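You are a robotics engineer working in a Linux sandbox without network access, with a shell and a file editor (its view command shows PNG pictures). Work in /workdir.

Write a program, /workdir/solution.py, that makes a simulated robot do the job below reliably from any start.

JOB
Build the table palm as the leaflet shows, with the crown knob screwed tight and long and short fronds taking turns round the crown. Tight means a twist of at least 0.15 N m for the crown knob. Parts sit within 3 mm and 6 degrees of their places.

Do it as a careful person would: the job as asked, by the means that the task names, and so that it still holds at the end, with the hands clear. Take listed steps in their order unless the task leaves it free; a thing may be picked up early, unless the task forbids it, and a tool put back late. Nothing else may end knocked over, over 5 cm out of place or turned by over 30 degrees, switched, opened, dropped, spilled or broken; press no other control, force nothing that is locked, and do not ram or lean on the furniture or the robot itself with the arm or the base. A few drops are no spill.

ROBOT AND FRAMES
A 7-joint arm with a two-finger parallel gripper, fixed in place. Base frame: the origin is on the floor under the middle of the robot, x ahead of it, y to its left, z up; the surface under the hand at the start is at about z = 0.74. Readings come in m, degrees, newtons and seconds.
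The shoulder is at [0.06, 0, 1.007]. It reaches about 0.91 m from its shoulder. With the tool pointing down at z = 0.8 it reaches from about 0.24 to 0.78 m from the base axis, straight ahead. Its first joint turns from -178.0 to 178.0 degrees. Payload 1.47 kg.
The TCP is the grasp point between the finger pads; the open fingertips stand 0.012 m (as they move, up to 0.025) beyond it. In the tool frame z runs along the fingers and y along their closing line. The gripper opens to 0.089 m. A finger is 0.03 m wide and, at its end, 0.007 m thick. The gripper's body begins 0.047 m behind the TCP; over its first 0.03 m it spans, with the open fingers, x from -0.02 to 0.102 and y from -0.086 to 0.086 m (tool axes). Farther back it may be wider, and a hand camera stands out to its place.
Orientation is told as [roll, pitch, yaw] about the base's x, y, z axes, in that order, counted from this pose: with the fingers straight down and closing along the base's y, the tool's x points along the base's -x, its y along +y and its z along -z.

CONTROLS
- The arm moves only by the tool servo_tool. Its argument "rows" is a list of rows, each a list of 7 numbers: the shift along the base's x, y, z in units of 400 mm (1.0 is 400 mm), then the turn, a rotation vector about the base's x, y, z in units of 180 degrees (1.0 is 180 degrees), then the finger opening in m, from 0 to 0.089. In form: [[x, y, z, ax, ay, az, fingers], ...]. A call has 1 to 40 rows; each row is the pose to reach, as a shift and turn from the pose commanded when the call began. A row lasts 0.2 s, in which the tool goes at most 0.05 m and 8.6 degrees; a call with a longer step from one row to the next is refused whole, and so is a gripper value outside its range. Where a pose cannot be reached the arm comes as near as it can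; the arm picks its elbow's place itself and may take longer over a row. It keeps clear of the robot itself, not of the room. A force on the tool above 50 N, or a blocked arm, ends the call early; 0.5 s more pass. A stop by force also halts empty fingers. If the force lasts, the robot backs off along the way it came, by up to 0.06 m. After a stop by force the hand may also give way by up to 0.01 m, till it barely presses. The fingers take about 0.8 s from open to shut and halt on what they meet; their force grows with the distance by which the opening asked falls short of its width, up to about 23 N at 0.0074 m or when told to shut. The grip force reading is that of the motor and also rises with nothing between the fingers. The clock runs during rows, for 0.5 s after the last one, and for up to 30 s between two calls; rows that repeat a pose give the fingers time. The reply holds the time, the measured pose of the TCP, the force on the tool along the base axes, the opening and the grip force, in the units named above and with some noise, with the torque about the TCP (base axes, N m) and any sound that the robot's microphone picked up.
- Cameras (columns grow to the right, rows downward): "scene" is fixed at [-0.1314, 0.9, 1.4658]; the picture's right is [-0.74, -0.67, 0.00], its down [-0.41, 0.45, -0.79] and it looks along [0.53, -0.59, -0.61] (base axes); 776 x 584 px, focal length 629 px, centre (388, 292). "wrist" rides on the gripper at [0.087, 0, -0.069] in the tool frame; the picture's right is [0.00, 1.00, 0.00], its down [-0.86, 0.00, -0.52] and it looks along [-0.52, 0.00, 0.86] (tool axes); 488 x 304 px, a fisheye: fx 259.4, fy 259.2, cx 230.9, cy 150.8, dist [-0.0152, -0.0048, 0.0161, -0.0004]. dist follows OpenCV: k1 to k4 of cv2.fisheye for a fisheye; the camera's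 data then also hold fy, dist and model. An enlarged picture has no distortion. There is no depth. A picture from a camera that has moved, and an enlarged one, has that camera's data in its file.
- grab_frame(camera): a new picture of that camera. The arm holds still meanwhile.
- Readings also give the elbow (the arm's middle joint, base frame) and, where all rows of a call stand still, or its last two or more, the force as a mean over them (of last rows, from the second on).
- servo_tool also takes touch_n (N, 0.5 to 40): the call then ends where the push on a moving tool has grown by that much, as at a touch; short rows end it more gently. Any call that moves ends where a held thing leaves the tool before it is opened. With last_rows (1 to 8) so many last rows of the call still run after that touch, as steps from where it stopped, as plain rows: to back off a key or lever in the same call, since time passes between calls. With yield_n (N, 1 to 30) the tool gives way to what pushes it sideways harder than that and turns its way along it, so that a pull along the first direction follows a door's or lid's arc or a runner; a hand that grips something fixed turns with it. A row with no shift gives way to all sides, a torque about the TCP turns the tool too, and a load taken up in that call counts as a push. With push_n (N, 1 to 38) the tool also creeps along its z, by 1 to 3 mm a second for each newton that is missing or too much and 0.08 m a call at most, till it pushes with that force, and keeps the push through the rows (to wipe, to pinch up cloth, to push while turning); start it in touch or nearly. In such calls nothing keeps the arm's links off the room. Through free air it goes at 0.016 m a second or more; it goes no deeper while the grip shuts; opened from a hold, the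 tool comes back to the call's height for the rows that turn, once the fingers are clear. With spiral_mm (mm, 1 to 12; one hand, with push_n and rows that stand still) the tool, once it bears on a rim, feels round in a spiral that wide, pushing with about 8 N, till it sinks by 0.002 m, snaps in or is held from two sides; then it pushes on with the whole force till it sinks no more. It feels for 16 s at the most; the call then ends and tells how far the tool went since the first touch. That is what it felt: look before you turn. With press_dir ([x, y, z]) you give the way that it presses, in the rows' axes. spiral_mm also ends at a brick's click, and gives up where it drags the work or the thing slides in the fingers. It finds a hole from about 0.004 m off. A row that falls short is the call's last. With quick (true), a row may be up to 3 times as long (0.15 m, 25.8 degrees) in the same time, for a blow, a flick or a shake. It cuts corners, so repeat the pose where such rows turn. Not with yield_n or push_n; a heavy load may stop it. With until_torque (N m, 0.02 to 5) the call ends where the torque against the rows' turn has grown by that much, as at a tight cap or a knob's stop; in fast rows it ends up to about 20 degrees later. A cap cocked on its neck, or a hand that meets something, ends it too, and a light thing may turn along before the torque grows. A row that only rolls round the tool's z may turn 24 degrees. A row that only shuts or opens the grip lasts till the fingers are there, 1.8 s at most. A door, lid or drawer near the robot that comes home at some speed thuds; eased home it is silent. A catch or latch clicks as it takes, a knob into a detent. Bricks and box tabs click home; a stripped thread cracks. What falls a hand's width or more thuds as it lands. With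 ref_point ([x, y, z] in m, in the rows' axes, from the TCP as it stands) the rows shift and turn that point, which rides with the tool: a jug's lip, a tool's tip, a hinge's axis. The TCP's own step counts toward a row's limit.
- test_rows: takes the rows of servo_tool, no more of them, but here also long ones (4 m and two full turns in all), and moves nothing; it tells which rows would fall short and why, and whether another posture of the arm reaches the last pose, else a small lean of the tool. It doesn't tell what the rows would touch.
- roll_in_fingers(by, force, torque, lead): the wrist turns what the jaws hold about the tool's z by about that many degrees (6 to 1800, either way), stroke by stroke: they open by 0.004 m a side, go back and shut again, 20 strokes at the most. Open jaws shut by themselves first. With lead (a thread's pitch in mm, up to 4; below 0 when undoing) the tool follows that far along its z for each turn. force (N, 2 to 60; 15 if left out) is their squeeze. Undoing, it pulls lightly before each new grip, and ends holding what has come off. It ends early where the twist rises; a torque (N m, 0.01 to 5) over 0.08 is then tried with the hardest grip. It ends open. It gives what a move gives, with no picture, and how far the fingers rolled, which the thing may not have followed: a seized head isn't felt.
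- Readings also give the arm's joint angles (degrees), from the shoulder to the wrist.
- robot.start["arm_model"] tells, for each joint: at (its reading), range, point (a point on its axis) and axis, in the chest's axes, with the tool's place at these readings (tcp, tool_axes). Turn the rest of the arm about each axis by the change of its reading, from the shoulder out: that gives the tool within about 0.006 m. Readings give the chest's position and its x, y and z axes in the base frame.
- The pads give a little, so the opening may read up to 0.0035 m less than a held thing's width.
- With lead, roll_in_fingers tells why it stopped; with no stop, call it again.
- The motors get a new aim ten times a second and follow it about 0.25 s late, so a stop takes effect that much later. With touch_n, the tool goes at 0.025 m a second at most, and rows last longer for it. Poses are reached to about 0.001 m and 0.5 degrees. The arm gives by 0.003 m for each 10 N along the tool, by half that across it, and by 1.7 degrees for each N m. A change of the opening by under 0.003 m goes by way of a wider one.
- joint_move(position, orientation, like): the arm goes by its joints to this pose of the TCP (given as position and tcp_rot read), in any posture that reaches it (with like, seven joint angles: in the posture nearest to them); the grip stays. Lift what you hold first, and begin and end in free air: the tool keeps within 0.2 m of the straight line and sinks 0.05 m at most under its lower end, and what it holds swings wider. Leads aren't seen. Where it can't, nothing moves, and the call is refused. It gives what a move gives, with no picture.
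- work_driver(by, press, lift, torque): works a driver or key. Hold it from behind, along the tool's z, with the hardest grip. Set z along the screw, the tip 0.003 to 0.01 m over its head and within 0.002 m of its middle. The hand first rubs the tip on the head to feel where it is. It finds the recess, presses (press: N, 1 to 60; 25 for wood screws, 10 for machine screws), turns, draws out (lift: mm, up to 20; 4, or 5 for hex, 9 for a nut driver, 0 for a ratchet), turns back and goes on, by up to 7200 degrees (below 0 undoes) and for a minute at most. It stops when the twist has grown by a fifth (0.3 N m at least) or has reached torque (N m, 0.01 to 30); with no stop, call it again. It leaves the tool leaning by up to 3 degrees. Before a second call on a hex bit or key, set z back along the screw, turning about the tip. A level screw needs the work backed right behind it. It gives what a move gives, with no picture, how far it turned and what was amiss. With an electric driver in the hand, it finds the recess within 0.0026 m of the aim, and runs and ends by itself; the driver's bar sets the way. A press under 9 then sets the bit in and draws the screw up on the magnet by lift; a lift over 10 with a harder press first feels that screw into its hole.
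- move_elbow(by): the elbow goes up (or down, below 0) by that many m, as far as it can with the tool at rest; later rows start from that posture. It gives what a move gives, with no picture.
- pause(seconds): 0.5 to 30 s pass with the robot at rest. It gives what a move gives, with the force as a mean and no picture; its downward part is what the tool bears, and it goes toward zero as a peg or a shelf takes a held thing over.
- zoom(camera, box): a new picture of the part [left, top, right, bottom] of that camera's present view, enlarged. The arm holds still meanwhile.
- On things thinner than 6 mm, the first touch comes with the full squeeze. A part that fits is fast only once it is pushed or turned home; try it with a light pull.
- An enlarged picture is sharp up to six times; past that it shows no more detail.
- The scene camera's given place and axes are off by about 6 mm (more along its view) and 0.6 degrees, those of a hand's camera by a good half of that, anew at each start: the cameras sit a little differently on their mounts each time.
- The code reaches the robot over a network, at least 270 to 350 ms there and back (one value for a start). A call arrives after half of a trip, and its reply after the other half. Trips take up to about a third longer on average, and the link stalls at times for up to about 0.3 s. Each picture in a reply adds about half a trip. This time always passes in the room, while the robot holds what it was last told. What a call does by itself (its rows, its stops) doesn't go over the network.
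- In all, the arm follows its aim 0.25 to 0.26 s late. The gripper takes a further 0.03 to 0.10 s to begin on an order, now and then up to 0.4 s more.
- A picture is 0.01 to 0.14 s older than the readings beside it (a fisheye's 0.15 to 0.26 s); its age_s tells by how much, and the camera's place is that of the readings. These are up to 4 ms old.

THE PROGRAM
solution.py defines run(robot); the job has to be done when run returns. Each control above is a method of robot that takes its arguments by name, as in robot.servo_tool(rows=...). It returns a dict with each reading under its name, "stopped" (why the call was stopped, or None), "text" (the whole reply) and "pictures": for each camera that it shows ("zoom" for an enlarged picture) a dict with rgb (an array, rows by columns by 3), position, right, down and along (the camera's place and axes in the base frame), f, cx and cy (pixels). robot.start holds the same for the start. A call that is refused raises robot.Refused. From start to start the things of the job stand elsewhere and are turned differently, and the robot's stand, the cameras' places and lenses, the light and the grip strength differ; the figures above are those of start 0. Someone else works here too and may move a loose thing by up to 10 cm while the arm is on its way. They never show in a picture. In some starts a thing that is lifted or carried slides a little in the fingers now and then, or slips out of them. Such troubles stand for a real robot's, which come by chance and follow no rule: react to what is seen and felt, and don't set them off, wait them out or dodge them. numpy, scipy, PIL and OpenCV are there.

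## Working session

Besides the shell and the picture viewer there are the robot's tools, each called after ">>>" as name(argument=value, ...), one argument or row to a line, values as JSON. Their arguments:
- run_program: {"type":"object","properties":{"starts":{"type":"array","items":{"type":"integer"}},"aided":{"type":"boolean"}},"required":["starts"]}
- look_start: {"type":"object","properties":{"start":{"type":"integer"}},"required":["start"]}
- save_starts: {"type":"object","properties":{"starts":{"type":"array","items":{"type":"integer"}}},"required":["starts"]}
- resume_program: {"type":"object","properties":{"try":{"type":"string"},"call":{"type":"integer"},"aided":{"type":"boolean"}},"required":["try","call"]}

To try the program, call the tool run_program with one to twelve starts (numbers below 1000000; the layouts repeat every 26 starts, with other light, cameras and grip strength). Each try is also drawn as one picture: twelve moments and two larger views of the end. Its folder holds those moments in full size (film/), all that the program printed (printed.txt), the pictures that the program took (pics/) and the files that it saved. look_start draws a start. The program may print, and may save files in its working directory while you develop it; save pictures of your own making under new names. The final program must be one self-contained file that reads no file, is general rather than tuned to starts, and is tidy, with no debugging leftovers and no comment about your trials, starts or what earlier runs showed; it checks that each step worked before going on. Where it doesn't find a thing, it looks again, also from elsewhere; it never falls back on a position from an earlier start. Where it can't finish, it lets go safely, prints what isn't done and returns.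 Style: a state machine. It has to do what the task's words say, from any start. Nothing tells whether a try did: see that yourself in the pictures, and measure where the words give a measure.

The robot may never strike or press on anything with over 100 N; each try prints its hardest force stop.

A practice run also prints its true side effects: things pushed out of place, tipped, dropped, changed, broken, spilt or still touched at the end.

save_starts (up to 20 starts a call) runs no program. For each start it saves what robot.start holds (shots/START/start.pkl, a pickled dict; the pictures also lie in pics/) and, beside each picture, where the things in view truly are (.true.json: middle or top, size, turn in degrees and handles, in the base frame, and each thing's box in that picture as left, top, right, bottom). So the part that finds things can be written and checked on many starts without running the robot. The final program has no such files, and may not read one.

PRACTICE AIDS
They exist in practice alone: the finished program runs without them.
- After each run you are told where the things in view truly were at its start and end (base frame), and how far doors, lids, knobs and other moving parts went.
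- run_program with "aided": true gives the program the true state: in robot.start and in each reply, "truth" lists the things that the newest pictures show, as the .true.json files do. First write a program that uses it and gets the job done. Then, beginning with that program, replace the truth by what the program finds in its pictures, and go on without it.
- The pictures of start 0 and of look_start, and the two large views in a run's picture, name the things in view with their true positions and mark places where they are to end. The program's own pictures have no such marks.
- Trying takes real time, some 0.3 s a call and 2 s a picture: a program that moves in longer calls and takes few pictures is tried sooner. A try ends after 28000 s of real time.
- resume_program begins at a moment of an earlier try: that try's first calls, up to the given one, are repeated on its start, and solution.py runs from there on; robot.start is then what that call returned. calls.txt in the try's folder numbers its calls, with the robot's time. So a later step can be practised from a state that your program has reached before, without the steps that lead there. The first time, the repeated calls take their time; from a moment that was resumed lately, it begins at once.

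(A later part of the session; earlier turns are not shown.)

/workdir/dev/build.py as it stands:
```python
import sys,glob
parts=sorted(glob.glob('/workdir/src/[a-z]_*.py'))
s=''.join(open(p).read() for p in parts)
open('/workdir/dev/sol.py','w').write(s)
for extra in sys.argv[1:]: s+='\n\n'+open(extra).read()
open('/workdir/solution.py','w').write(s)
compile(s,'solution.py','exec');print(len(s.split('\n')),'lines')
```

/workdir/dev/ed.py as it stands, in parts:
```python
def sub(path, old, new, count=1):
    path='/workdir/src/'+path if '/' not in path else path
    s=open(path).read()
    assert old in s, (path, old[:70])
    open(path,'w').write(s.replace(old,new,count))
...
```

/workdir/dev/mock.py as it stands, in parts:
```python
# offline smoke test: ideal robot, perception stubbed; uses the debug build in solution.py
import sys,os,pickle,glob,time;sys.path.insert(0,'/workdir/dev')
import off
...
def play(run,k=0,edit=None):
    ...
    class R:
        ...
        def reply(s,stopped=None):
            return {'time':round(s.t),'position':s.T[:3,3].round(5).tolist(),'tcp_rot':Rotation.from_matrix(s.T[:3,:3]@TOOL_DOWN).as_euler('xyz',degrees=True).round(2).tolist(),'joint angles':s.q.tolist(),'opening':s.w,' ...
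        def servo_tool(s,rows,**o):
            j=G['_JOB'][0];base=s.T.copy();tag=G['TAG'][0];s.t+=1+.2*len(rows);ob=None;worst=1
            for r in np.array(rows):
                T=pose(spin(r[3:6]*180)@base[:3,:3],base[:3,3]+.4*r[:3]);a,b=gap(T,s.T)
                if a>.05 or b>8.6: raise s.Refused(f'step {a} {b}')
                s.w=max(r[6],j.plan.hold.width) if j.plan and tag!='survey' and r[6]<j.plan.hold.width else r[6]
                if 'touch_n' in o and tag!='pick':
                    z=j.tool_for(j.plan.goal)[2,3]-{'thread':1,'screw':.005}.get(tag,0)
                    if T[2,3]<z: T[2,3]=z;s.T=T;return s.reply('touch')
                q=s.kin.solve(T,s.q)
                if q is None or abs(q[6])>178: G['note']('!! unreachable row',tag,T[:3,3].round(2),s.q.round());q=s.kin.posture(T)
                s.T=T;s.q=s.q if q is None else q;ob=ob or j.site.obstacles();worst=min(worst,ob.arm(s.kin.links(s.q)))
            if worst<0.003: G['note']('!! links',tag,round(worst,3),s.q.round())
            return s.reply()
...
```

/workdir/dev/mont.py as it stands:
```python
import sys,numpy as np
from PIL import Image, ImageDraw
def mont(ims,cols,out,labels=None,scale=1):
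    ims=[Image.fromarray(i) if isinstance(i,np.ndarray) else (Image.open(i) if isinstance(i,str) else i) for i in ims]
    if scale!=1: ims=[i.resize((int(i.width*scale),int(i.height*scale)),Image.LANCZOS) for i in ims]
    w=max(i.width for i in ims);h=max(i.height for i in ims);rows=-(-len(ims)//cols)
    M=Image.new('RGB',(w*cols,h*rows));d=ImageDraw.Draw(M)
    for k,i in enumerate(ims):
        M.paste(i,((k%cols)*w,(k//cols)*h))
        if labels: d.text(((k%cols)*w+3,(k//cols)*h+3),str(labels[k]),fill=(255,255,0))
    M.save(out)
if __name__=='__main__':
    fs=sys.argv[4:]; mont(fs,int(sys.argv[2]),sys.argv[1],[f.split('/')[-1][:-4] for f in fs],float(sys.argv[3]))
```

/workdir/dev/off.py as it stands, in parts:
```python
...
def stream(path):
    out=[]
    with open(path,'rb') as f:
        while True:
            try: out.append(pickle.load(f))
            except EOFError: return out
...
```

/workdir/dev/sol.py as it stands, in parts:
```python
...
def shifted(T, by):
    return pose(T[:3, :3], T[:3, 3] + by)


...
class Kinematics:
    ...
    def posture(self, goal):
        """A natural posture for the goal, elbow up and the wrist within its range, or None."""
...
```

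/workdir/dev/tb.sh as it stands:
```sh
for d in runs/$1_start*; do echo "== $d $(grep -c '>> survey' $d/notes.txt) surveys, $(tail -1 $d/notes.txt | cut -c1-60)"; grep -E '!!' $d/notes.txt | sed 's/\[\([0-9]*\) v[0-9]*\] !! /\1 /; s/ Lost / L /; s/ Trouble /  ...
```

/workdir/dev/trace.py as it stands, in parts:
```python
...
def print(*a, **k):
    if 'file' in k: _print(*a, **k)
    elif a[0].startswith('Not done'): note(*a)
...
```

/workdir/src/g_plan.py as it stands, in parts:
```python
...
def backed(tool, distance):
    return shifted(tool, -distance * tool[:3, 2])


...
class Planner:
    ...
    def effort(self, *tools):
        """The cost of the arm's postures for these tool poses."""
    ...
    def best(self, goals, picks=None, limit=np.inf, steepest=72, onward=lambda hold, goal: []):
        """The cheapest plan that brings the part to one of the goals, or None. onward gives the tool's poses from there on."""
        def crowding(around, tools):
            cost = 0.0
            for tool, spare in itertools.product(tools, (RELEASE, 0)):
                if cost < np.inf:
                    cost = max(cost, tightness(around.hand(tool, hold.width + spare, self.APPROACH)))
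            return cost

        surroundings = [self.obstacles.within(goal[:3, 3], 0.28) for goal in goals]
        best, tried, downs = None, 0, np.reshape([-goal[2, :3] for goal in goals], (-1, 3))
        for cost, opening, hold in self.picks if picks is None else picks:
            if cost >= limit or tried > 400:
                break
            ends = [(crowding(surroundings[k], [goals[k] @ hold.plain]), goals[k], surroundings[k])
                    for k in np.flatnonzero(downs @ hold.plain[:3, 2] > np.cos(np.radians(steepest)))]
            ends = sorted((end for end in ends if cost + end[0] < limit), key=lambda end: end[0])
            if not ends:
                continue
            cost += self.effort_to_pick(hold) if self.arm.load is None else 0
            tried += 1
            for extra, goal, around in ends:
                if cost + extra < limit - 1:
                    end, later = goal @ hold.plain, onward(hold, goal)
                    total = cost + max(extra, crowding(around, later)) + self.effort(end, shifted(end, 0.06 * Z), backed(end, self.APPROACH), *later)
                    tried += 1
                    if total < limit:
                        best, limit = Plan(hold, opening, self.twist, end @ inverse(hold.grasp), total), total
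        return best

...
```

```bash
cd /workdir && export OMP_NUM_THREADS=1 && cat > /tmp/e5.py <<'EOF'
import sys;sys.path.insert(0,'/workdir/dev')
from ed import *
sub('g_plan.py','self.effort(end, shifted(end, 0.06 * Z), backed(end, self.APPROACH), *later)','self.effort(end, shifted(end, 0.05 * Z), *later)')
sub('/workdir/dev/mock.py',"s.q.round());q=s.kin.posture(T)","s.q.round());q=s.kin.posture(T)\n                if q is None: return s.reply()")
EOF
python /tmp/e5.py && python dev/build.py dev/dbg.py dev/trace.py && (timeout 570 python dev/mock.py 020_start113 020_start111  > /tmp/m1.txt 2>&1 & timeout 570 python dev/mock.py 020_start114 019_start79 > /tmp/m2.txt 2>&1; wait; cat /tmp/m1.txt /tmp/m2.txt; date)
```

```text
2696 lines
020_start113 [638 v116] END 16 967  cpu 166 jm 42 ['turn_over', 'park'] [507 v96] !! links inspect -0.01 [-14. -45.  23. 144.  24.  56.   6.]; [630 v114] !! unreachable row plant [0.65 0.17 1.04] [ 19.  41.  -2.  50.  -3.  98. 152.]
020_start111 [896 v139] END 16 1377  cpu 187 jm 144 ['park', 'park', 'park', 'park'] [332 v59] !! links inspect -0.007 [-19. -52.   7. 158.  12.  75. -97.]; [732 v118] !! unreachable row park [ 0.25 -0.22  1.08] [-38.  -5. -36. 113.  33. 116. 174.]; [829 v131] !! links lift -0.004 [-33. -35.   0. 169.   0.  46. -35.]
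020_start114 [686 v118] END 16 1058  cpu 201 jm 74 ['park', 'turn_over'] 
019_start79 [596 v110] END 16 895  cpu 155 jm 45 ['set_down'] [106 v21] !! unreachable row lift [0.5  0.63 0.78] [ 52.  77.   7.  28.  -1.  67. -37.]; [108 v21] !! unreachable row lift [0.5  0.62 0.83] [ 52.  76.   7.  26.  -1.  70. -37.]
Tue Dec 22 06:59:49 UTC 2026
```

>>> run_program(
  starts=[130,131,132,133,135,137,138,139,140,141],
  aided=true,
)

```text
start 130: the program ran to its end; ended at 2226 s after 1174 calls; force stops 0; side effects: none; picture: runs/025_start130/film.png
truly, at the start (base frame, m): weighted palm pot middle [0.567, 0.175, 0.851], turned 162.0 degrees; trunk foot middle [0.361, 0.423, 0.761], turned 94.0 degrees; trunk section middle [0.446, 0.347, 0.761], turned -179.0 degrees; trunk section middle [0.557, 0.385, 0.753], turned 161.0 degrees; trunk section middle [0.318, 0.33, 0.761], turned -145.0 degrees; trunk section middle [0.243, 0.602, 0.753], turned -34.0 degrees; coconut ring middle [0.382, 0.206, 0.748], turned -93.0 degrees; slotted crown middle [0.275, 0.434, 0.757], turned 73.0 degrees; long frond middle [0.344, 0.025, 0.775], turned -2.0 degrees; short frond middle [0.292, 0.142, 0.75], turned -153.0 degrees; long frond middle [0.339, -0.105, 0.775], turned -2.0 degrees; short frond middle [0.329, -0.039, 0.794], turned -2.0 degrees; long frond middle [0.503, -0.313, 0.768], turned 157.0 degrees; short frond middle [0.412, -0.31, 0.752], turned -167.0 degrees; long frond middle [0.336, -0.17, 0.775], turned -2.0 degrees; short frond middle [0.466, -0.11, 0.794], turned -2.0 degrees
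truly, at the end (base frame, m): weighted palm pot middle [0.567, 0.175, 0.851], turned 163.0 degrees; trunk foot middle [0.567, 0.175, 0.791], turned 77.0 degrees; trunk section middle [0.567, 0.175, 0.817], turned 172.0 degrees; trunk section middle [0.567, 0.175, 0.844], turned 140.0 degrees; trunk section middle [0.567, 0.174, 0.871], turned -156.0 degrees; trunk section middle [0.567, 0.175, 0.898], turned -17.0 degrees; coconut ring middle [0.567, 0.174, 0.92], turned -93.0 degrees; slotted crown middle [0.567, 0.174, 0.939], turned 43.0 degrees; long frond middle [0.649, 0.173, 0.96], turned -2.0 degrees; short frond middle [0.52, 0.226, 0.979], turned 133.0 degrees; long frond middle [0.569, 0.257, 0.96], turned 88.0 degrees; short frond middle [0.615, 0.123, 0.979], turned -47.0 degrees; long frond middle [0.485, 0.177, 0.96], turned 178.0 degrees; short frond middle [0.618, 0.222, 0.979], turned 43.0 degrees; long frond middle [0.564, 0.092, 0.96], turned -92.0 degrees; short frond middle [0.517, 0.126, 0.979], turned -137.0 degrees

start 131: the program ran to its end; ended at 1592 s after 828 calls; force stops 0; side effects: none; picture: runs/025_start131/film.png
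truly, at the start (base frame, m): weighted palm pot middle [0.639, 0.137, 0.851], turned -112.0 degrees; trunk foot middle [0.569, 0.37, 0.761], turned 113.0 degrees; trunk section middle [0.633, 0.459, 0.753], turned 127.0 degrees; trunk section middle [0.494, 0.596, 0.753], turned 72.0 degrees; trunk section middle [0.345, 0.44, 0.753], turned 54.0 degrees; trunk section middle [0.575, 0.583, 0.753], turned -106.0 degrees; coconut ring middle [0.351, 0.534, 0.748], turned -97.0 degrees; slotted crown middle [0.446, 0.504, 0.759], turned 6.0 degrees; long frond middle [0.418, 0.169, 0.757], turned 165.0 degrees; short frond middle [0.557, -0.098, 0.794], turned 1.0 degrees; long frond middle [0.43, -0.165, 0.775], turned 1.0 degrees; short frond middle [0.417, -0.1, 0.794], turned 1.0 degrees; long frond middle [0.568, -0.279, 0.757], turned -13.0 degrees; short frond middle [0.556, -0.033, 0.794], turned 1.0 degrees; long frond middle [0.431, -0.23, 0.775], turned 1.0 degrees; short frond middle [0.558, -0.163, 0.794], turned 1.0 degrees
truly, at the end (base frame, m): weighted palm pot middle [0.639, 0.137, 0.851], turned -112.0 degrees; trunk foot middle [0.64, 0.136, 0.791], turned 52.0 degrees; trunk section middle [0.639, 0.137, 0.844], turned -173.0 degrees; trunk section middle [0.639, 0.137, 0.898], turned -1.0 degrees; trunk section middle [0.639, 0.136, 0.817], turned 54.0 degrees; trunk section middle [0.639, 0.137, 0.871], turned -48.0 degrees; coconut ring middle [0.639, 0.136, 0.92], turned -98.0 degrees; slotted crown middle [0.639, 0.136, 0.939], turned -84.0 degrees; long frond middle [0.631, 0.218, 0.96], turned 96.0 degrees; short frond middle [0.693, 0.092, 0.979], turned -39.0 degrees; long frond middle [0.647, 0.055, 0.96], turned -84.0 degrees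; short frond middle [0.585, 0.18, 0.979], turned 141.0 degrees; long frond middle [0.557, 0.128, 0.96], turned -174.0 degrees; short frond middle [0.683, 0.19, 0.979], turned 51.0 degrees; long frond middle [0.72, 0.145, 0.96], turned 6.0 degrees; short frond middle [0.595, 0.082, 0.979], turned -129.0 degrees

start 132: the program ran to its end; ended at 2137 s after 1093 calls; force stops 0; side effects: none; picture: runs/025_start132/film.png
truly, at the start (base frame, m): weighted palm pot middle [0.577, 0.068, 0.851], turned 86.0 degrees; trunk foot middle [0.408, 0.494, 0.761], turned -175.0 degrees; trunk section middle [0.227, 0.299, 0.753], turned 52.0 degrees; trunk section middle [0.279, 0.093, 0.753], turned 17.0 degrees; trunk section middle [0.558, 0.22, 0.753], turned 115.0 degrees; trunk section middle [0.327, 0.266, 0.761], turned -112.0 degrees; coconut ring middle [0.203, 0.439, 0.748], turned 35.0 degrees; slotted crown middle [0.241, 0.198, 0.751], turned 136.0 degrees; long frond middle [0.349, -0.089, 0.775], turned 0.0 degrees; short frond middle [0.477, -0.154, 0.794], turned 0.0 degrees; long frond middle [0.35, -0.219, 0.775], turned 0.0 degrees; short frond middle [0.337, -0.155, 0.794], turned 0.0 degrees; long frond middle [0.527, -0.38, 0.768], turned -17.0 degrees; short frond middle [0.387, 0.001, 0.754], turned 149.0 degrees; long frond middle [0.328, -0.34, 0.761], turned 92.0 degrees; short frond middle [0.478, -0.219, 0.794], turned 0.0 degrees
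truly, at the end (base frame, m): weighted palm pot middle [0.577, 0.068, 0.851], turned 86.0 degrees; trunk foot middle [0.577, 0.068, 0.791], turned 150.0 degrees; trunk section middle [0.577, 0.068, 0.898], turned -5.0 degrees; trunk section middle [0.577, 0.068, 0.844], turned -36.0 degrees; trunk section middle [0.577, 0.068, 0.817], turned 78.0 degrees; trunk section middle [0.577, 0.068, 0.871], turned -108.0 degrees; coconut ring middle [0.576, 0.068, 0.92], turned 21.0 degrees; slotted crown middle [0.576, 0.068, 0.939], turned 136.0 degrees; long frond middle [0.658, 0.069, 0.96], turned 1.0 degrees; short frond middle [0.526, 0.116, 0.979], turned 136.0 degrees; long frond middle [0.574, 0.15, 0.96], turned 91.0 degrees; short frond middle [0.624, 0.118, 0.979], turned 46.0 degrees; long frond middle [0.577, -0.014, 0.96], turned -89.0 degrees; short frond middle [0.528, 0.018, 0.979], turned -134.0 degrees; long frond middle [0.494, 0.067, 0.96], turned -179.0 degrees; short frond middle [0.626, 0.019, 0.979], turned -44.0 degrees

start 133: the program ran to its end; ended at 1526 s after 792 calls; force stops 0; side effects: none; picture: runs/025_start133/film.png
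truly, at the start (base frame, m): weighted palm pot middle [0.636, 0.201, 0.851], turned 85.0 degrees; trunk foot middle [0.333, 0.57, 0.753], turned -115.0 degrees; trunk section middle [0.616, 0.564, 0.753], turned 113.0 degrees; trunk section middle [0.613, 0.329, 0.753], turned -17.0 degrees; trunk section middle [0.371, 0.257, 0.753], turned 173.0 degrees; trunk section middle [0.421, 0.577, 0.761], turned -79.0 degrees; coconut ring middle [0.322, 0.481, 0.748], turned 43.0 degrees; slotted crown middle [0.544, 0.586, 0.759], turned 9.0 degrees; long frond middle [0.423, 0.009, 0.775], turned 4.0 degrees; short frond middle [0.385, 0.129, 0.749], turned 130.0 degrees; long frond middle [0.433, -0.121, 0.775], turned 4.0 degrees; short frond middle [0.415, -0.057, 0.794], turned 4.0 degrees; long frond middle [0.577, -0.175, 0.775], turned 4.0 degrees; short frond middle [0.55, 0.019, 0.794], turned 4.0 degrees; long frond middle [0.438, -0.186, 0.775], turned 4.0 degrees; short frond middle [0.56, -0.111, 0.794], turned 4.0 degrees
truly, at the end (base frame, m): weighted palm pot middle [0.636, 0.201, 0.851], turned 85.0 degrees; trunk foot middle [0.636, 0.201, 0.791], turned -109.0 degrees; trunk section middle [0.636, 0.2, 0.871], turned 164.0 degrees; trunk section middle [0.636, 0.201, 0.817], turned -168.0 degrees; trunk section middle [0.636, 0.201, 0.844], turned 149.0 degrees; trunk section middle [0.637, 0.201, 0.898], turned -170.0 degrees; coconut ring middle [0.636, 0.201, 0.92], turned 43.0 degrees; slotted crown middle [0.636, 0.2, 0.939], turned -20.0 degrees; long frond middle [0.601, 0.274, 0.96], turned 115.0 degrees; short frond middle [0.571, 0.223, 0.979], turned 160.0 degrees; long frond middle [0.672, 0.126, 0.96], turned -65.0 degrees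; short frond middle [0.614, 0.134, 0.979], turned -110.0 degrees; long frond middle [0.711, 0.235, 0.96], turned 25.0 degrees; short frond middle [0.66, 0.266, 0.979], turned 70.0 degrees; long frond middle [0.562, 0.165, 0.96], turned -155.0 degrees; short frond middle [0.702, 0.177, 0.979], turned -20.0 degrees

start 135: the program ran to its end; ended at 1006 s after 493 calls; force stops 0; side effects: none; picture: runs/025_start135/film.png
truly, at the start (base frame, m): weighted palm pot middle [0.463, 0.084, 0.851], turned 108.0 degrees; trunk foot middle [0.235, 0.305, 0.753], turned -9.0 degrees; trunk section middle [0.409, 0.232, 0.761], turned 110.0 degrees; trunk section middle [0.287, 0.118, 0.753], turned -9.0 degrees; trunk section middle [0.459, 0.448, 0.761], turned -166.0 degrees; trunk section middle [0.24, 0.059, 0.753], turned 97.0 degrees; coconut ring middle [0.344, 0.588, 0.748], turned -45.0 degrees; slotted crown middle [0.336, 0.238, 0.759], turned 74.0 degrees; long frond middle [0.274, -0.095, 0.761], turned -67.0 degrees; short frond middle [0.472, -0.167, 0.794], turned 7.0 degrees; long frond middle [0.353, -0.247, 0.775], turned 7.0 degrees; short frond middle [0.333, -0.184, 0.794], turned 7.0 degrees; long frond middle [0.498, -0.345, 0.761], turned 46.0 degrees; short frond middle [0.465, -0.103, 0.794], turned 7.0 degrees; long frond middle [0.338, -0.377, 0.761], turned 38.0 degrees; short frond middle [0.48, -0.232, 0.794], turned 7.0 degrees
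truly, at the end (base frame, m): weighted palm pot middle [0.462, 0.084, 0.851], turned 106.0 degrees; trunk foot middle [0.463, 0.084, 0.791], turned -34.0 degrees; trunk section middle [0.463, 0.084, 0.817], turned 74.0 degrees; trunk section middle [0.463, 0.084, 0.844], turned 88.0 degrees; trunk section middle [0.463, 0.084, 0.898], turned 115.0 degrees; trunk section middle [0.463, 0.084, 0.871], turned -164.0 degrees; coconut ring middle [0.463, 0.084, 0.92], turned -107.0 degrees; slotted crown middle [0.463, 0.084, 0.939], turned 28.0 degrees; long frond middle [0.274, -0.095, 0.761], turned -67.0 degrees; short frond middle [0.473, -0.167, 0.794], turned 7.0 degrees; long frond middle [0.535, 0.123, 0.96], turned 28.0 degrees; short frond middle [0.333, -0.184, 0.794], turned 7.0 degrees; long frond middle [0.498, -0.345, 0.761], turned 46.0 degrees; short frond middle [0.465, -0.103, 0.794], turned 7.0 degrees; long frond middle [0.338, -0.377, 0.761], turned 38.0 degrees; short frond middle [0.48, -0.232, 0.794], turned 7.0 degrees

start 137: the program ran to its end; ended at 1473 s after 800 calls; force stops 0; side effects: none; picture: runs/025_start137/film.png
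truly, at the start (base frame, m): weighted palm pot middle [0.324, 0.089, 0.851], turned 109.0 degrees; trunk foot middle [0.555, 0.204, 0.753], turned -143.0 degrees; trunk section middle [0.352, 0.232, 0.761], turned -50.0 degrees; trunk section middle [0.454, 0.488, 0.761], turned -119.0 degrees; trunk section middle [0.403, 0.388, 0.761], turned -121.0 degrees; trunk section middle [0.532, 0.441, 0.753], turned -58.0 degrees; coconut ring middle [0.216, 0.483, 0.748], turned 153.0 degrees; slotted crown middle [0.559, 0.303, 0.751], turned 21.0 degrees; long frond middle [0.332, -0.072, 0.775], turned 0.0 degrees; short frond middle [0.543, 0.076, 0.749], turned -16.0 degrees; long frond middle [0.332, -0.202, 0.775], turned 0.0 degrees; short frond middle [0.319, -0.137, 0.794], turned 0.0 degrees; long frond middle [0.485, -0.316, 0.761], turned 145.0 degrees; short frond middle [0.459, -0.072, 0.794], turned 0.0 degrees; long frond middle [0.332, -0.267, 0.775], turned 0.0 degrees; short frond middle [0.291, -0.392, 0.749], turned 0.0 degrees
truly, at the end (base frame, m): weighted palm pot middle [0.324, 0.089, 0.851], turned 109.0 degrees; trunk foot middle [0.324, 0.089, 0.791], turned -149.0 degrees; trunk section middle [0.324, 0.089, 0.817], turned -149.0 degrees; trunk section middle [0.324, 0.09, 0.898], turned -108.0 degrees; trunk section middle [0.324, 0.088, 0.844], turned -118.0 degrees; trunk section middle [0.325, 0.089, 0.871], turned -61.0 degrees; coconut ring middle [0.325, 0.089, 0.919], turned 155.0 degrees; slotted crown middle [0.324, 0.089, 0.938], turned -129.0 degrees; long frond middle [0.332, -0.072, 0.775], turned 0.0 degrees; short frond middle [0.543, 0.076, 0.749], turned -16.0 degrees; long frond middle [0.332, -0.202, 0.775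], turned 0.0 degrees; short frond middle [0.319, -0.137, 0.794], turned 0.0 degrees; long frond middle [0.485, -0.316, 0.761], turned 145.0 degrees; short frond middle [0.459, -0.072, 0.794], turned 0.0 degrees; long frond middle [0.332, -0.267, 0.775], turned 0.0 degrees; short frond middle [0.291, -0.392, 0.749], turned 0.0 degrees

start 138: the program ran to its end; ended at 2225 s after 1177 calls; force stops 0; side effects: none; picture: runs/025_start138/film.png
truly, at the start (base frame, m): weighted palm pot middle [0.516, 0.236, 0.851], turned -116.0 degrees; trunk foot middle [0.363, 0.648, 0.761], turned -86.0 degrees; trunk section middle [0.243, 0.528, 0.753], turned 107.0 degrees; trunk section middle [0.355, 0.319, 0.753], turned -116.0 degrees; trunk section middle [0.542, 0.62, 0.753], turned 52.0 degrees; trunk section middle [0.375, 0.38, 0.761], turned 168.0 degrees; coconut ring middle [0.318, 0.506, 0.756], turned 160.0 degrees; slotted crown middle [0.264, 0.637, 0.755], turned -162.0 degrees; long frond middle [0.332, 0.078, 0.775], turned 0.0 degrees; short frond middle [0.459, 0.013, 0.794], turned 0.0 degrees; long frond middle [0.31, 0.199, 0.757], turned 33.0 degrees; short frond middle [0.319, 0.013, 0.794], turned 0.0 degrees; long frond middle [0.548, -0.211, 0.757], turned 179.0 degrees; short frond middle [0.459, 0.078, 0.794], turned 0.0 degrees; long frond middle [0.332, -0.117, 0.775], turned 0.0 degrees; short frond middle [0.358, -0.209, 0.749], turned -109.0 degrees
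truly, at the end (base frame, m): weighted palm pot middle [0.516, 0.236, 0.851], turned -116.0 degrees; trunk foot middle [0.516, 0.237, 0.791], turned -131.0 degrees; trunk section middle [0.516, 0.236, 0.898], turned 123.0 degrees; trunk section middle [0.516, 0.237, 0.817], turned 157.0 degrees; trunk section middle [0.517, 0.236, 0.871], turned -89.0 degrees; trunk section middle [0.516, 0.236, 0.844], turned 145.0 degrees; coconut ring middle [0.516, 0.236, 0.92], turned 174.0 degrees; slotted crown middle [0.517, 0.236, 0.939], turned 150.0 degrees; long frond middle [0.596, 0.258, 0.96], turned 15.0 degrees; short frond middle [0.551, 0.297, 0.979], turned 60.0 degrees; long frond middle [0.538, 0.157, 0.96], turned -75.0 degrees; short frond middle [0.577, 0.202, 0.979], turned -30.0 degrees; long frond middle [0.438, 0.214, 0.96], turned -165.0 degrees; short frond middle [0.456, 0.271, 0.979], turned 150.0 degrees; long frond middle [0.495, 0.315, 0.96], turned 105.0 degrees; short frond middle [0.482, 0.176, 0.979], turned -120.0 degrees

start 139: the program ran to its end; ended at 1825 s after 1003 calls; force stops 0; side effects: none; picture: runs/025_start139/film.png
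truly, at the start (base frame, m): weighted palm pot middle [0.665, 0.182, 0.851], turned -38.0 degrees; trunk foot middle [0.523, 0.378, 0.761], turned -170.0 degrees; trunk section middle [0.634, 0.574, 0.753], turned -106.0 degrees; trunk section middle [0.645, 0.426, 0.753], turned -39.0 degrees; trunk section middle [0.474, 0.145, 0.753], turned 125.0 degrees; trunk section middle [0.453, 0.532, 0.761], turned -165.0 degrees; coconut ring middle [0.333, 0.498, 0.748], turned 72.0 degrees; slotted crown middle [0.339, 0.343, 0.751], turned -130.0 degrees; long frond middle [0.446, 0.021, 0.775], turned -4.0 degrees; short frond middle [0.335, 0.161, 0.75], turned 118.0 degrees; long frond middle [0.437, -0.109, 0.775], turned -4.0 degrees; short frond middle [0.429, -0.043, 0.794], turned -4.0 degrees; long frond middle [0.562, -0.222, 0.769], turned 151.0 degrees; short frond middle [0.573, 0.012, 0.794], turned -4.0 degrees; long frond middle [0.356, -0.272, 0.768], turned -49.0 degrees; short frond middle [0.564, -0.118, 0.794], turned -4.0 degrees
truly, at the end (base frame, m): weighted palm pot middle [0.665, 0.182, 0.851], turned -38.0 degrees; trunk foot middle [0.665, 0.182, 0.791], turned 174.0 degrees; trunk section middle [0.665, 0.182, 0.871], turned -83.0 degrees; trunk section middle [0.665, 0.182, 0.844], turned -81.0 degrees; trunk section middle [0.665, 0.181, 0.817], turned 126.0 degrees; trunk section middle [0.665, 0.182, 0.898], turned -165.0 degrees; coconut ring middle [0.665, 0.182, 0.92], turned 67.0 degrees; slotted crown middle [0.665, 0.182, 0.939], turned -129.0 degrees; long frond middle [0.747, 0.19, 0.96], turned 6.0 degrees; short frond middle [0.621, 0.128, 0.979], turned -129.0 degrees; long frond middle [0.657, 0.263, 0.96],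 turned 96.0 degrees; short frond middle [0.719, 0.138, 0.979], turned -39.0 degrees; long frond middle [0.673, 0.1, 0.96], turned -84.0 degrees; short frond middle [0.709, 0.236, 0.979], turned 51.0 degrees; long frond middle [0.583, 0.173, 0.96], turned -174.0 degrees; short frond middle [0.611, 0.226, 0.979], turned 141.0 degrees

start 140: the program ran to its end; ended at 2324 s after 1244 calls; force stops 0; side effects: none; picture: runs/025_start140/film.png
truly, at the start (base frame, m): weighted palm pot middle [0.492, 0.139, 0.851], turned -78.0 degrees; trunk foot middle [0.562, 0.399, 0.753], turned 37.0 degrees; trunk section middle [0.416, 0.287, 0.761], turned 13.0 degrees; trunk section middle [0.576, 0.279, 0.753], turned 75.0 degrees; trunk section middle [0.562, 0.616, 0.753], turned 170.0 degrees; trunk section middle [0.473, 0.507, 0.761], turned 69.0 degrees; coconut ring middle [0.288, 0.452, 0.748], turned 171.0 degrees; slotted crown middle [0.396, 0.548, 0.759], turned 109.0 degrees; long frond middle [0.382, -0.022, 0.775], turned 0.0 degrees; short frond middle [0.509, -0.088, 0.794], turned 0.0 degrees; long frond middle [0.382, -0.152, 0.775], turned 0.0 degrees; short frond middle [0.369, -0.087, 0.794], turned 0.0 degrees; long frond middle [0.549, -0.34, 0.768], turned -58.0 degrees; short frond middle [0.285, 0.079, 0.742], turned 54.0 degrees; long frond middle [0.377, -0.341, 0.757], turned -155.0 degrees; short frond middle [0.509, -0.153, 0.794], turned 0.0 degrees
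truly, at the end (base frame, m): weighted palm pot middle [0.491, 0.137, 0.851], turned -80.0 degrees; trunk foot middle [0.491, 0.137, 0.791], turned 25.0 degrees; trunk section middle [0.491, 0.138, 0.817], turned -47.0 degrees; trunk section middle [0.491, 0.138, 0.844], turned 61.0 degrees; trunk section middle [0.491, 0.137, 0.898], turned 140.0 degrees; trunk section middle [0.492, 0.137, 0.871], turned 62.0 degrees; coconut ring middle [0.492, 0.137, 0.92], turned 169.0 degrees; slotted crown middle [0.491, 0.137, 0.939], turned 107.0 degrees; long frond middle [0.57, 0.161, 0.96], turned 17.0 degrees; short frond middle [0.553, 0.104, 0.979], turned -28.0 degrees; long frond middle [0.468, 0.216, 0.96], turned 107.0 degrees; short frond middle [0.524, 0.199, 0.979], turned 62.0 degrees; long frond middle [0.413, 0.113, 0.96], turned -163.0 degrees; short frond middle [0.458, 0.075, 0.979], turned -118.0 degrees; long frond middle [0.515, 0.058, 0.96], turned -73.0 degrees; short frond middle [0.43, 0.17, 0.979], turned 152.0 degrees

start 141: the program ran to its end; ended at 1759 s after 944 calls; force stops 0; side effects: none; picture: runs/025_start141/film.png
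truly, at the start (base frame, m): weighted palm pot middle [0.454, 0.095, 0.851], turned -93.0 degrees; trunk foot middle [0.611, 0.131, 0.753], turned 31.0 degrees; trunk section middle [0.226, 0.304, 0.753], turned 31.0 degrees; trunk section middle [0.245, 0.136, 0.753], turned -34.0 degrees; trunk section middle [0.359, 0.447, 0.761], turned -161.0 degrees; trunk section middle [0.242, 0.234, 0.753], turned 77.0 degrees; coconut ring middle [0.301, 0.542, 0.748], turned -140.0 degrees; slotted crown middle [0.262, 0.429, 0.755], turned -62.0 degrees; long frond middle [0.331, 0.092, 0.757], turned 89.0 degrees; short frond middle [0.493, -0.143, 0.794], turned 0.0 degrees; long frond middle [0.303, -0.2, 0.761], turned 54.0 degrees; short frond middle [0.27, 0.013, 0.75], turned -75.0 degrees; long frond middle [0.591, -0.087, 0.757], turned 97.0 degrees; short frond middle [0.512, -0.381, 0.75], turned -140.0 degrees; long frond middle [0.286, -0.348, 0.761], turned 47.0 degrees; short frond middle [0.493, -0.208, 0.794], turned 0.0 degrees
truly, at the end (base frame, m): weighted palm pot middle [0.454, 0.095, 0.851], turned -93.0 degrees; trunk foot middle [0.454, 0.095, 0.791], turned 16.0 degrees; trunk section middle [0.454, 0.095, 0.871], turned -35.0 degrees; trunk section middle [0.454, 0.095, 0.817], turned 39.0 degrees; trunk section middle [0.454, 0.095, 0.898], turned 145.0 degrees; trunk section middle [0.454, 0.094, 0.844], turned 19.0 degrees; coconut ring middle [0.453, 0.095, 0.92], turned 130.0 degrees; slotted crown middle [0.454, 0.095, 0.939], turned 1.0 degrees; long frond middle [0.51, 0.154, 0.96], turned 46.0 degrees; short frond middle [0.523, 0.096, 0.979], turned 1.0 degrees; long frond middle [0.513, 0.038, 0.96], turned -44.0 degrees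; short frond middle [0.384, 0.093, 0.979], turned -179.0 degrees; long frond middle [0.395, 0.152, 0.96], turned 136.0 degrees; short frond middle [0.452, 0.164, 0.979], turned 91.0 degrees; long frond middle [0.397, 0.035, 0.96], turned -134.0 degrees; short frond middle [0.455, 0.025, 0.979], turned -89.0 degrees
```

```bash
cd /workdir; python dev/build.py; rm -rf /tmp/src_025; cp -r src /tmp/src_025; bash dev/tb.sh 025; grep -c "leant\|was blocked" runs/025_*/calls.log; grep -c joint_move runs/025_*/calls.log; grep -h "REFUSED" runs/025_*/calls.log | cut -c1-200 | head
```

```text
2572 lines
== runs/025_start130 1 surveys, [1174 v174] END 16 2226.1 cpu 325
714 check_frond T short frond is not home in its slot;727 pick T fingers met something before short frond;740 pick T fingers met something before short frond;757 pick T fingers met something before short frond;
== runs/025_start131 2 surveys, [828 v140] END 16 1592.2 cpu 309
120 pick L section has been moved;
== runs/025_start132 2 surveys, [1093 v173] END 16 2136.8 cpu 411
695 plant L part has slipped out of fingers;
== runs/025_start133 1 surveys, [792 v132] END 16 1525.6 cpu 233

== runs/025_start135 1 surveys, [493 v78] END 9 1006.0 cpu 215
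472 inspect T joint_move was refused: it found no way there; nothing m;474 inspect T joint_move was refused: it found no way there; nothing m;476 inspect T joint_move was refused: it found no way there; nothing m;478 inspect T joint_move was refused: it found no way there; nothing m;480 inspect T joint_move was refused: it found no way there; nothing m;482 inspect T joint_move was refused: it found no way there; nothing m;484 inspect T joint_move was refused: it found no way there; nothing m;486 inspect T joint_move was refused: it found no way there; nothing m;488 inspect T joint_move was refused: it found no way there; nothing m;
== runs/025_start137 10 surveys, [800 v163] END 7 1473.2 cpu 573
279 pick L section has been moved;431 choose L no crown knob is in sight and in reach;475 choose L no crown knob is in sight and in reach;520 choose L no crown knob is in sight and in reach;565 choose L no crown knob is in sight and in reach;610 choose L no crown knob is in sight and in reach;659 choose L no crown knob is in sight and in reach;704 choose L no crown knob is in sight and in reach;750 choose L no crown knob is in sight and in reach;796 choose L no crown knob is in sight and in reach;
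== runs/025_start138 3 surveys, [1177 v178] END 16 2225.3 cpu 318
931 plant L palm is not where it was;1032 plant L palm is not where it was;
== runs/025_start139 2 surveys, [1003 v154] END 16 1824.4 cpu 263
498 inspect L long frond is not where it was;
== runs/025_start140 3 surveys, [1244 v181] END 16 2324.1 cpu 386
112 pick L fingers have no proper hold of foot;484 lift T short frond has rolled between fingers;909 park T joint_move was refused: it found no way there; nothing move;1078 park L short frond does not go in;
== runs/025_start141 1 surveys, [944 v138] END 16 1758.5 cpu 276

runs/025_start130/calls.log:0
runs/025_start131/calls.log:0
runs/025_start132/calls.log:0
runs/025_start133/calls.log:0
runs/025_start135/calls.log:0
runs/025_start137/calls.log:0
runs/025_start138/calls.log:0
runs/025_start139/calls.log:0
runs/025_start140/calls.log:0
runs/025_start141/calls.log:0
runs/025_start130/calls.log:128
runs/025_start131/calls.log:67
runs/025_start132/calls.log:119
runs/025_start133/calls.log:63
runs/025_start135/calls.log:71
runs/025_start137/calls.log:125
runs/025_start138/calls.log:137
runs/025_start139/calls.log:72
runs/025_start140/calls.log:138
runs/025_start141/calls.log:126
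472 joint_move REFUSED it found no way there; nothing moved
474 joint_move REFUSED it found no way there; nothing moved
476 joint_move REFUSED it found no way there; nothing moved
478 joint_move REFUSED it found no way there; nothing moved
480 joint_move REFUSED it found no way there; nothing moved
482 joint_move REFUSED it found no way there; nothing moved
484 joint_move REFUSED it found no way there; nothing moved
486 joint_move REFUSED it found no way there; nothing moved
488 joint_move REFUSED it found no way there; nothing moved
909 joint_move REFUSED it found no way there; nothing moved
```

```bash
cd /workdir && sed -n 464,476p runs/025_start135/calls.log | cut -c1-330; sed -n 906,911p runs/025_start140/calls.log | cut -c1-300; grep -n "map \|!!" runs/025_start137/notes.txt | cut -c1-330; python - <<'EOF'
import sys;sys.path.insert(0,'/workdir/dev')
from off import *
E=stream('/workdir/runs/025_start137/views.pkl')
last=None
for i,e in enumerate(E):
    k=[t for t in (e['truth'] or []) if 'knob' in t['name']]
    if k and str(k)!=last: print(i,e['n'],e['tag'],k);last=str(k)
EOF
```

```text
464 inspect zoom {'camera': 'wrist', 'box': [246, 7, 413, 174]} t None None None F None M None w None None J None  
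465 inspect servo_tool {'rows': 14} t 966.3 [0.2956, -0.1459, 1.2589] [-13.6, 6.6, 173.2] F [-0.5, 0.2, -0.2] M [0.01, -0.01, 0.03] w 0.016 0.0 J [0, -30, -26, 93, 2, 112, -16]  ["joints allow a turn about the tool's z of: [210.0, -240.0]"]
466 inspect joint_move {'position': [0.2956, -0.1459, 1.2589], 'orientation': [-13.599999999999994, 6.599999999999997, 173.2], 'like': [-31.46878727295502, -25.602847241480788, -8.97714107759168, 92.3603996071787, 12.208601992667754, 114.41777584404191, -28.55043381083775]} t 968.0 [0.2961, -0.1454, 1.2589] [-13.5, 6.7, 173.2] F
467 inspect servo_tool {'rows': 3} t 969.4 [0.2544, -0.2028, 1.2594] [-16.0, 24.7, -174.4] F [0.7, -0.5, -0.4] M [0.01, -0.02, 0.03] w 0.016 0.0 J [-27, -30, -26, 97, 17, 110, -54]  ["joints allow a turn about the tool's z of: [250.0, -220.0]"]
468 inspect joint_move {'position': [0.2544, -0.2028, 1.2594], 'orientation': [-15.999999999999996, 24.700000000000017, -174.39999999999998], 'like': [-56.62986226529027, -25.135638139692116, -10.238756111484427, 95.72707049711357, 26.271112522741053, 114.99085890623401, -64.6933548963868]} t 971.0 [0.2547, -0.2028, 1.2595] [-15
469 inspect servo_tool {'rows': 3} t 972.4 [0.2062, -0.2499, 1.2697] [-0.5, 41.2, -159.3] F [-0.4, -0.4, 1.5] M [-0.01, 0.04, 0.0] w 0.016 0.0 J [-54, -29, -25, 100, 31, 109, -87]  ["joints allow a turn about the tool's z of: [280.0, -190.0]"]
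470 inspect joint_move {'position': [0.2062, -0.2499, 1.2697], 'orientation': [-0.5000000000000071, 41.20000000000001, -159.3], 'like': [-77.3352755306039, -24.87011903130525, -11.415701261094428, 98.9680222189231, 37.95082317292942, 114.96745681964047, -94.39879983519603]} t 973.8 [0.206, -0.2493, 1.2698] [-0.5, 41.2, -159.3] F
471 inspect servo_tool {'rows': 13} t 977.6 [0.1607, -0.1713, 0.9062] [-0.1, 41.1, -159.2] F [0.2, 0.2, -0.1] M [0.03, 0.0, 0.02] w 0.016 0.1 J [-94, -42, -6, 167, 31, 79, -132]  ["joints allow a turn about the tool's z of: [260.0, -10.0]"]
472 joint_move REFUSED it found no way there; nothing moved
473 inspect servo_tool {'rows': 3} t 979.9 [0.1606, -0.1717, 0.9047] [-0.2, 41.2, -159.2] F [-0.3, 0.9, -0.1] M [0.01, 0.0, 0.02] w 0.016 0.1 J [-94, -42, -6, 167, 31, 79, -132]  ["joints allow a turn about the tool's z of: [260.0, -10.0]"]
474 joint_move REFUSED it found no way there; nothing moved
475 inspect servo_tool {'rows': 3} t 982.0 [0.1606, -0.1717, 0.9048] [-0.2, 41.1, -159.2] F [0.1, -0.8, 0.3] M [0.0, 0.0, -0.01] w 0.016 0.1 J [-94, -42, -6, 167, 31, 79, -132]  ["joints allow a turn about the tool's z of: [260.0, -10.0]"]
476 joint_move REFUSED it found no way there; nothing moved
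906 park servo_tool {'rows': 28} t 1737.9 [0.3306, -0.1624, 1.0838] [54.2, 38.0, -33.3] F [0.4, 0.1, -0.6] M [0.01, 0.03, 0.05] w 0.0128 27.9 J [-20, -2, -40, 113, 38, 118, 176]  ["joints allow a turn about the tool's z of: [0.0, -350.0]"]
907 park joint_move {'position': [0.3306, -0.1624, 1.0838], 'orientation': [54.20000000000001, 38.0, -33.29999999999999], 'like': [-59.027783161613186, -1.2648388005686657, -2.0623585109785556, 112.65551938485584, 38.77561762663446, 118.72456631188886, 175.06634251070466]} t 1739.1 [0.3306, -0.1629,
908 park servo_tool {'rows': 9} t 1743.1 [0.3101, -0.1837, 0.9169] [55.1, 44.8, -45.5] F [0.8, 1.7, -0.9] M [0.02, 0.03, 0.05] w 0.0128 27.6 J [-175, -57, 93, 122, 59, 137, 137]  ['out of reach, approached as far as the arm can: row 6 (row 6: joint 1 at its end (1 is at the shoulder); short by 0.011
909 joint_move REFUSED it found no way there; nothing moved
910 set_down servo_tool {'rows': 1} t 1745.1 [0.3158, -0.1862, 0.9606] [55.1, 44.8, -45.5] F [0.3, 0.3, 0.0] M [0.0, -0.01, -0.02] w 0.0128 28.1 J [-174, -53, 88, 120, 57, 140, 141]  ["joints allow a turn about the tool's z of: [40.0, -330.0]"]
911 set_down servo_tool {'rows': 1} t 1746.2 [0.3143, -0.1872, 1.006] [55.2, 44.4, -45.1] F [0.4, -0.4, -0.6] M [0.02, -0.01, 0.0] w 0.0128 28.3 J [-172, -50, 84, 116, 55, 144, 144]  ["joints allow a turn about the tool's z of: [40.0, -340.0]"]
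5:[114 v19]    map [('cocori', 0.94), ('crowcr', 1.0), ('longfr', 0.91), ('longfr', 0.91), ('longfr', 0.92), ('longfr', 0.92), ('shorfr', 0.9), ('shorfr', 0.91), ('shorfr', 0.92), ('shorfr', 0.92), ('trunfo', 1.0), ('trunse', 0.93), ('trunse', 0.93), ('trunse', 0.93), ('trunse', 0.96)] cpu 82
73:[279 v46] !! pick Lost the trunk section has been moved
78:[324 v57]    map [('cocori', 0.95), ('crowcr', 1.0), ('longfr', 0.91), ('longfr', 0.92), ('longfr', 0.92), ('longfr', 0.92), ('shorfr', 0.91), ('shorfr', 0.92), ('shorfr', 0.92), ('shorfr', 0.94), ('trunse', 1.0)] cpu 46
125:[431 v75] !! choose Lost no crown knob is in sight and in reach
130:[475 v86]    map [('longfr', 0.91), ('longfr', 0.91), ('longfr', 0.91), ('longfr', 0.92), ('shorfr', 0.9), ('shorfr', 0.9), ('shorfr', 0.91), ('shorfr', 0.93)] cpu 44
132:[475 v86] !! choose Lost no crown knob is in sight and in reach
137:[520 v97]    map [('longfr', 0.91), ('longfr', 0.91), ('longfr', 0.92), ('longfr', 0.93), ('shorfr', 0.9), ('shorfr', 0.91), ('shorfr', 0.92), ('shorfr', 0.92)] cpu 40
139:[520 v97] !! choose Lost no crown knob is in sight and in reach
144:[565 v108]    map [('longfr', 0.91), ('longfr', 0.92), ('longfr', 0.92), ('longfr', 0.92), ('shorfr', 0.92), ('shorfr', 0.92), ('shorfr', 0.92), ('shorfr', 0.94)] cpu 52
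146:[565 v108] !! choose Lost no crown knob is in sight and in reach
151:[610 v119]    map [('longfr', 0.9), ('longfr', 0.91), ('longfr', 0.91), ('longfr', 0.92), ('shorfr', 0.89), ('shorfr', 0.89), ('shorfr', 0.91), ('shorfr', 0.93)] cpu 40
153:[610 v119] !! choose Lost no crown knob is in sight and in reach
158:[659 v130]    map [('longfr', 0.91), ('longfr', 0.91), ('longfr', 0.92), ('longfr', 0.93), ('shorfr', 0.9), ('shorfr', 0.91), ('shorfr', 0.92), ('shorfr', 0.92)] cpu 40
160:[659 v130] !! choose Lost no crown knob is in sight and in reach
165:[704 v141]    map [('longfr', 0.91), ('longfr', 0.92), ('longfr', 0.92), ('longfr', 0.92), ('shorfr', 0.91), ('shorfr', 0.92), ('shorfr', 0.92), ('shorfr', 0.94)] cpu 39
167:[704 v141] !! choose Lost no crown knob is in sight and in reach
172:[750 v152]    map [('longfr', 0.91), ('longfr', 0.91), ('longfr', 0.91), ('longfr', 0.92), ('shorfr', 0.9), ('shorfr', 0.9), ('shorfr', 0.91), ('shorfr', 0.93)] cpu 52
174:[750 v152] !! choose Lost no crown knob is in sight and in reach
179:[796 v163]    map [('longfr', 0.91), ('longfr', 0.91), ('longfr', 0.92), ('longfr', 0.92), ('shorfr', 0.9), ('shorfr', 0.91), ('shorfr', 0.92), ('shorfr', 0.92)] cpu 38
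181:[796 v163] !! choose Lost no crown knob is in sight and in reach
```

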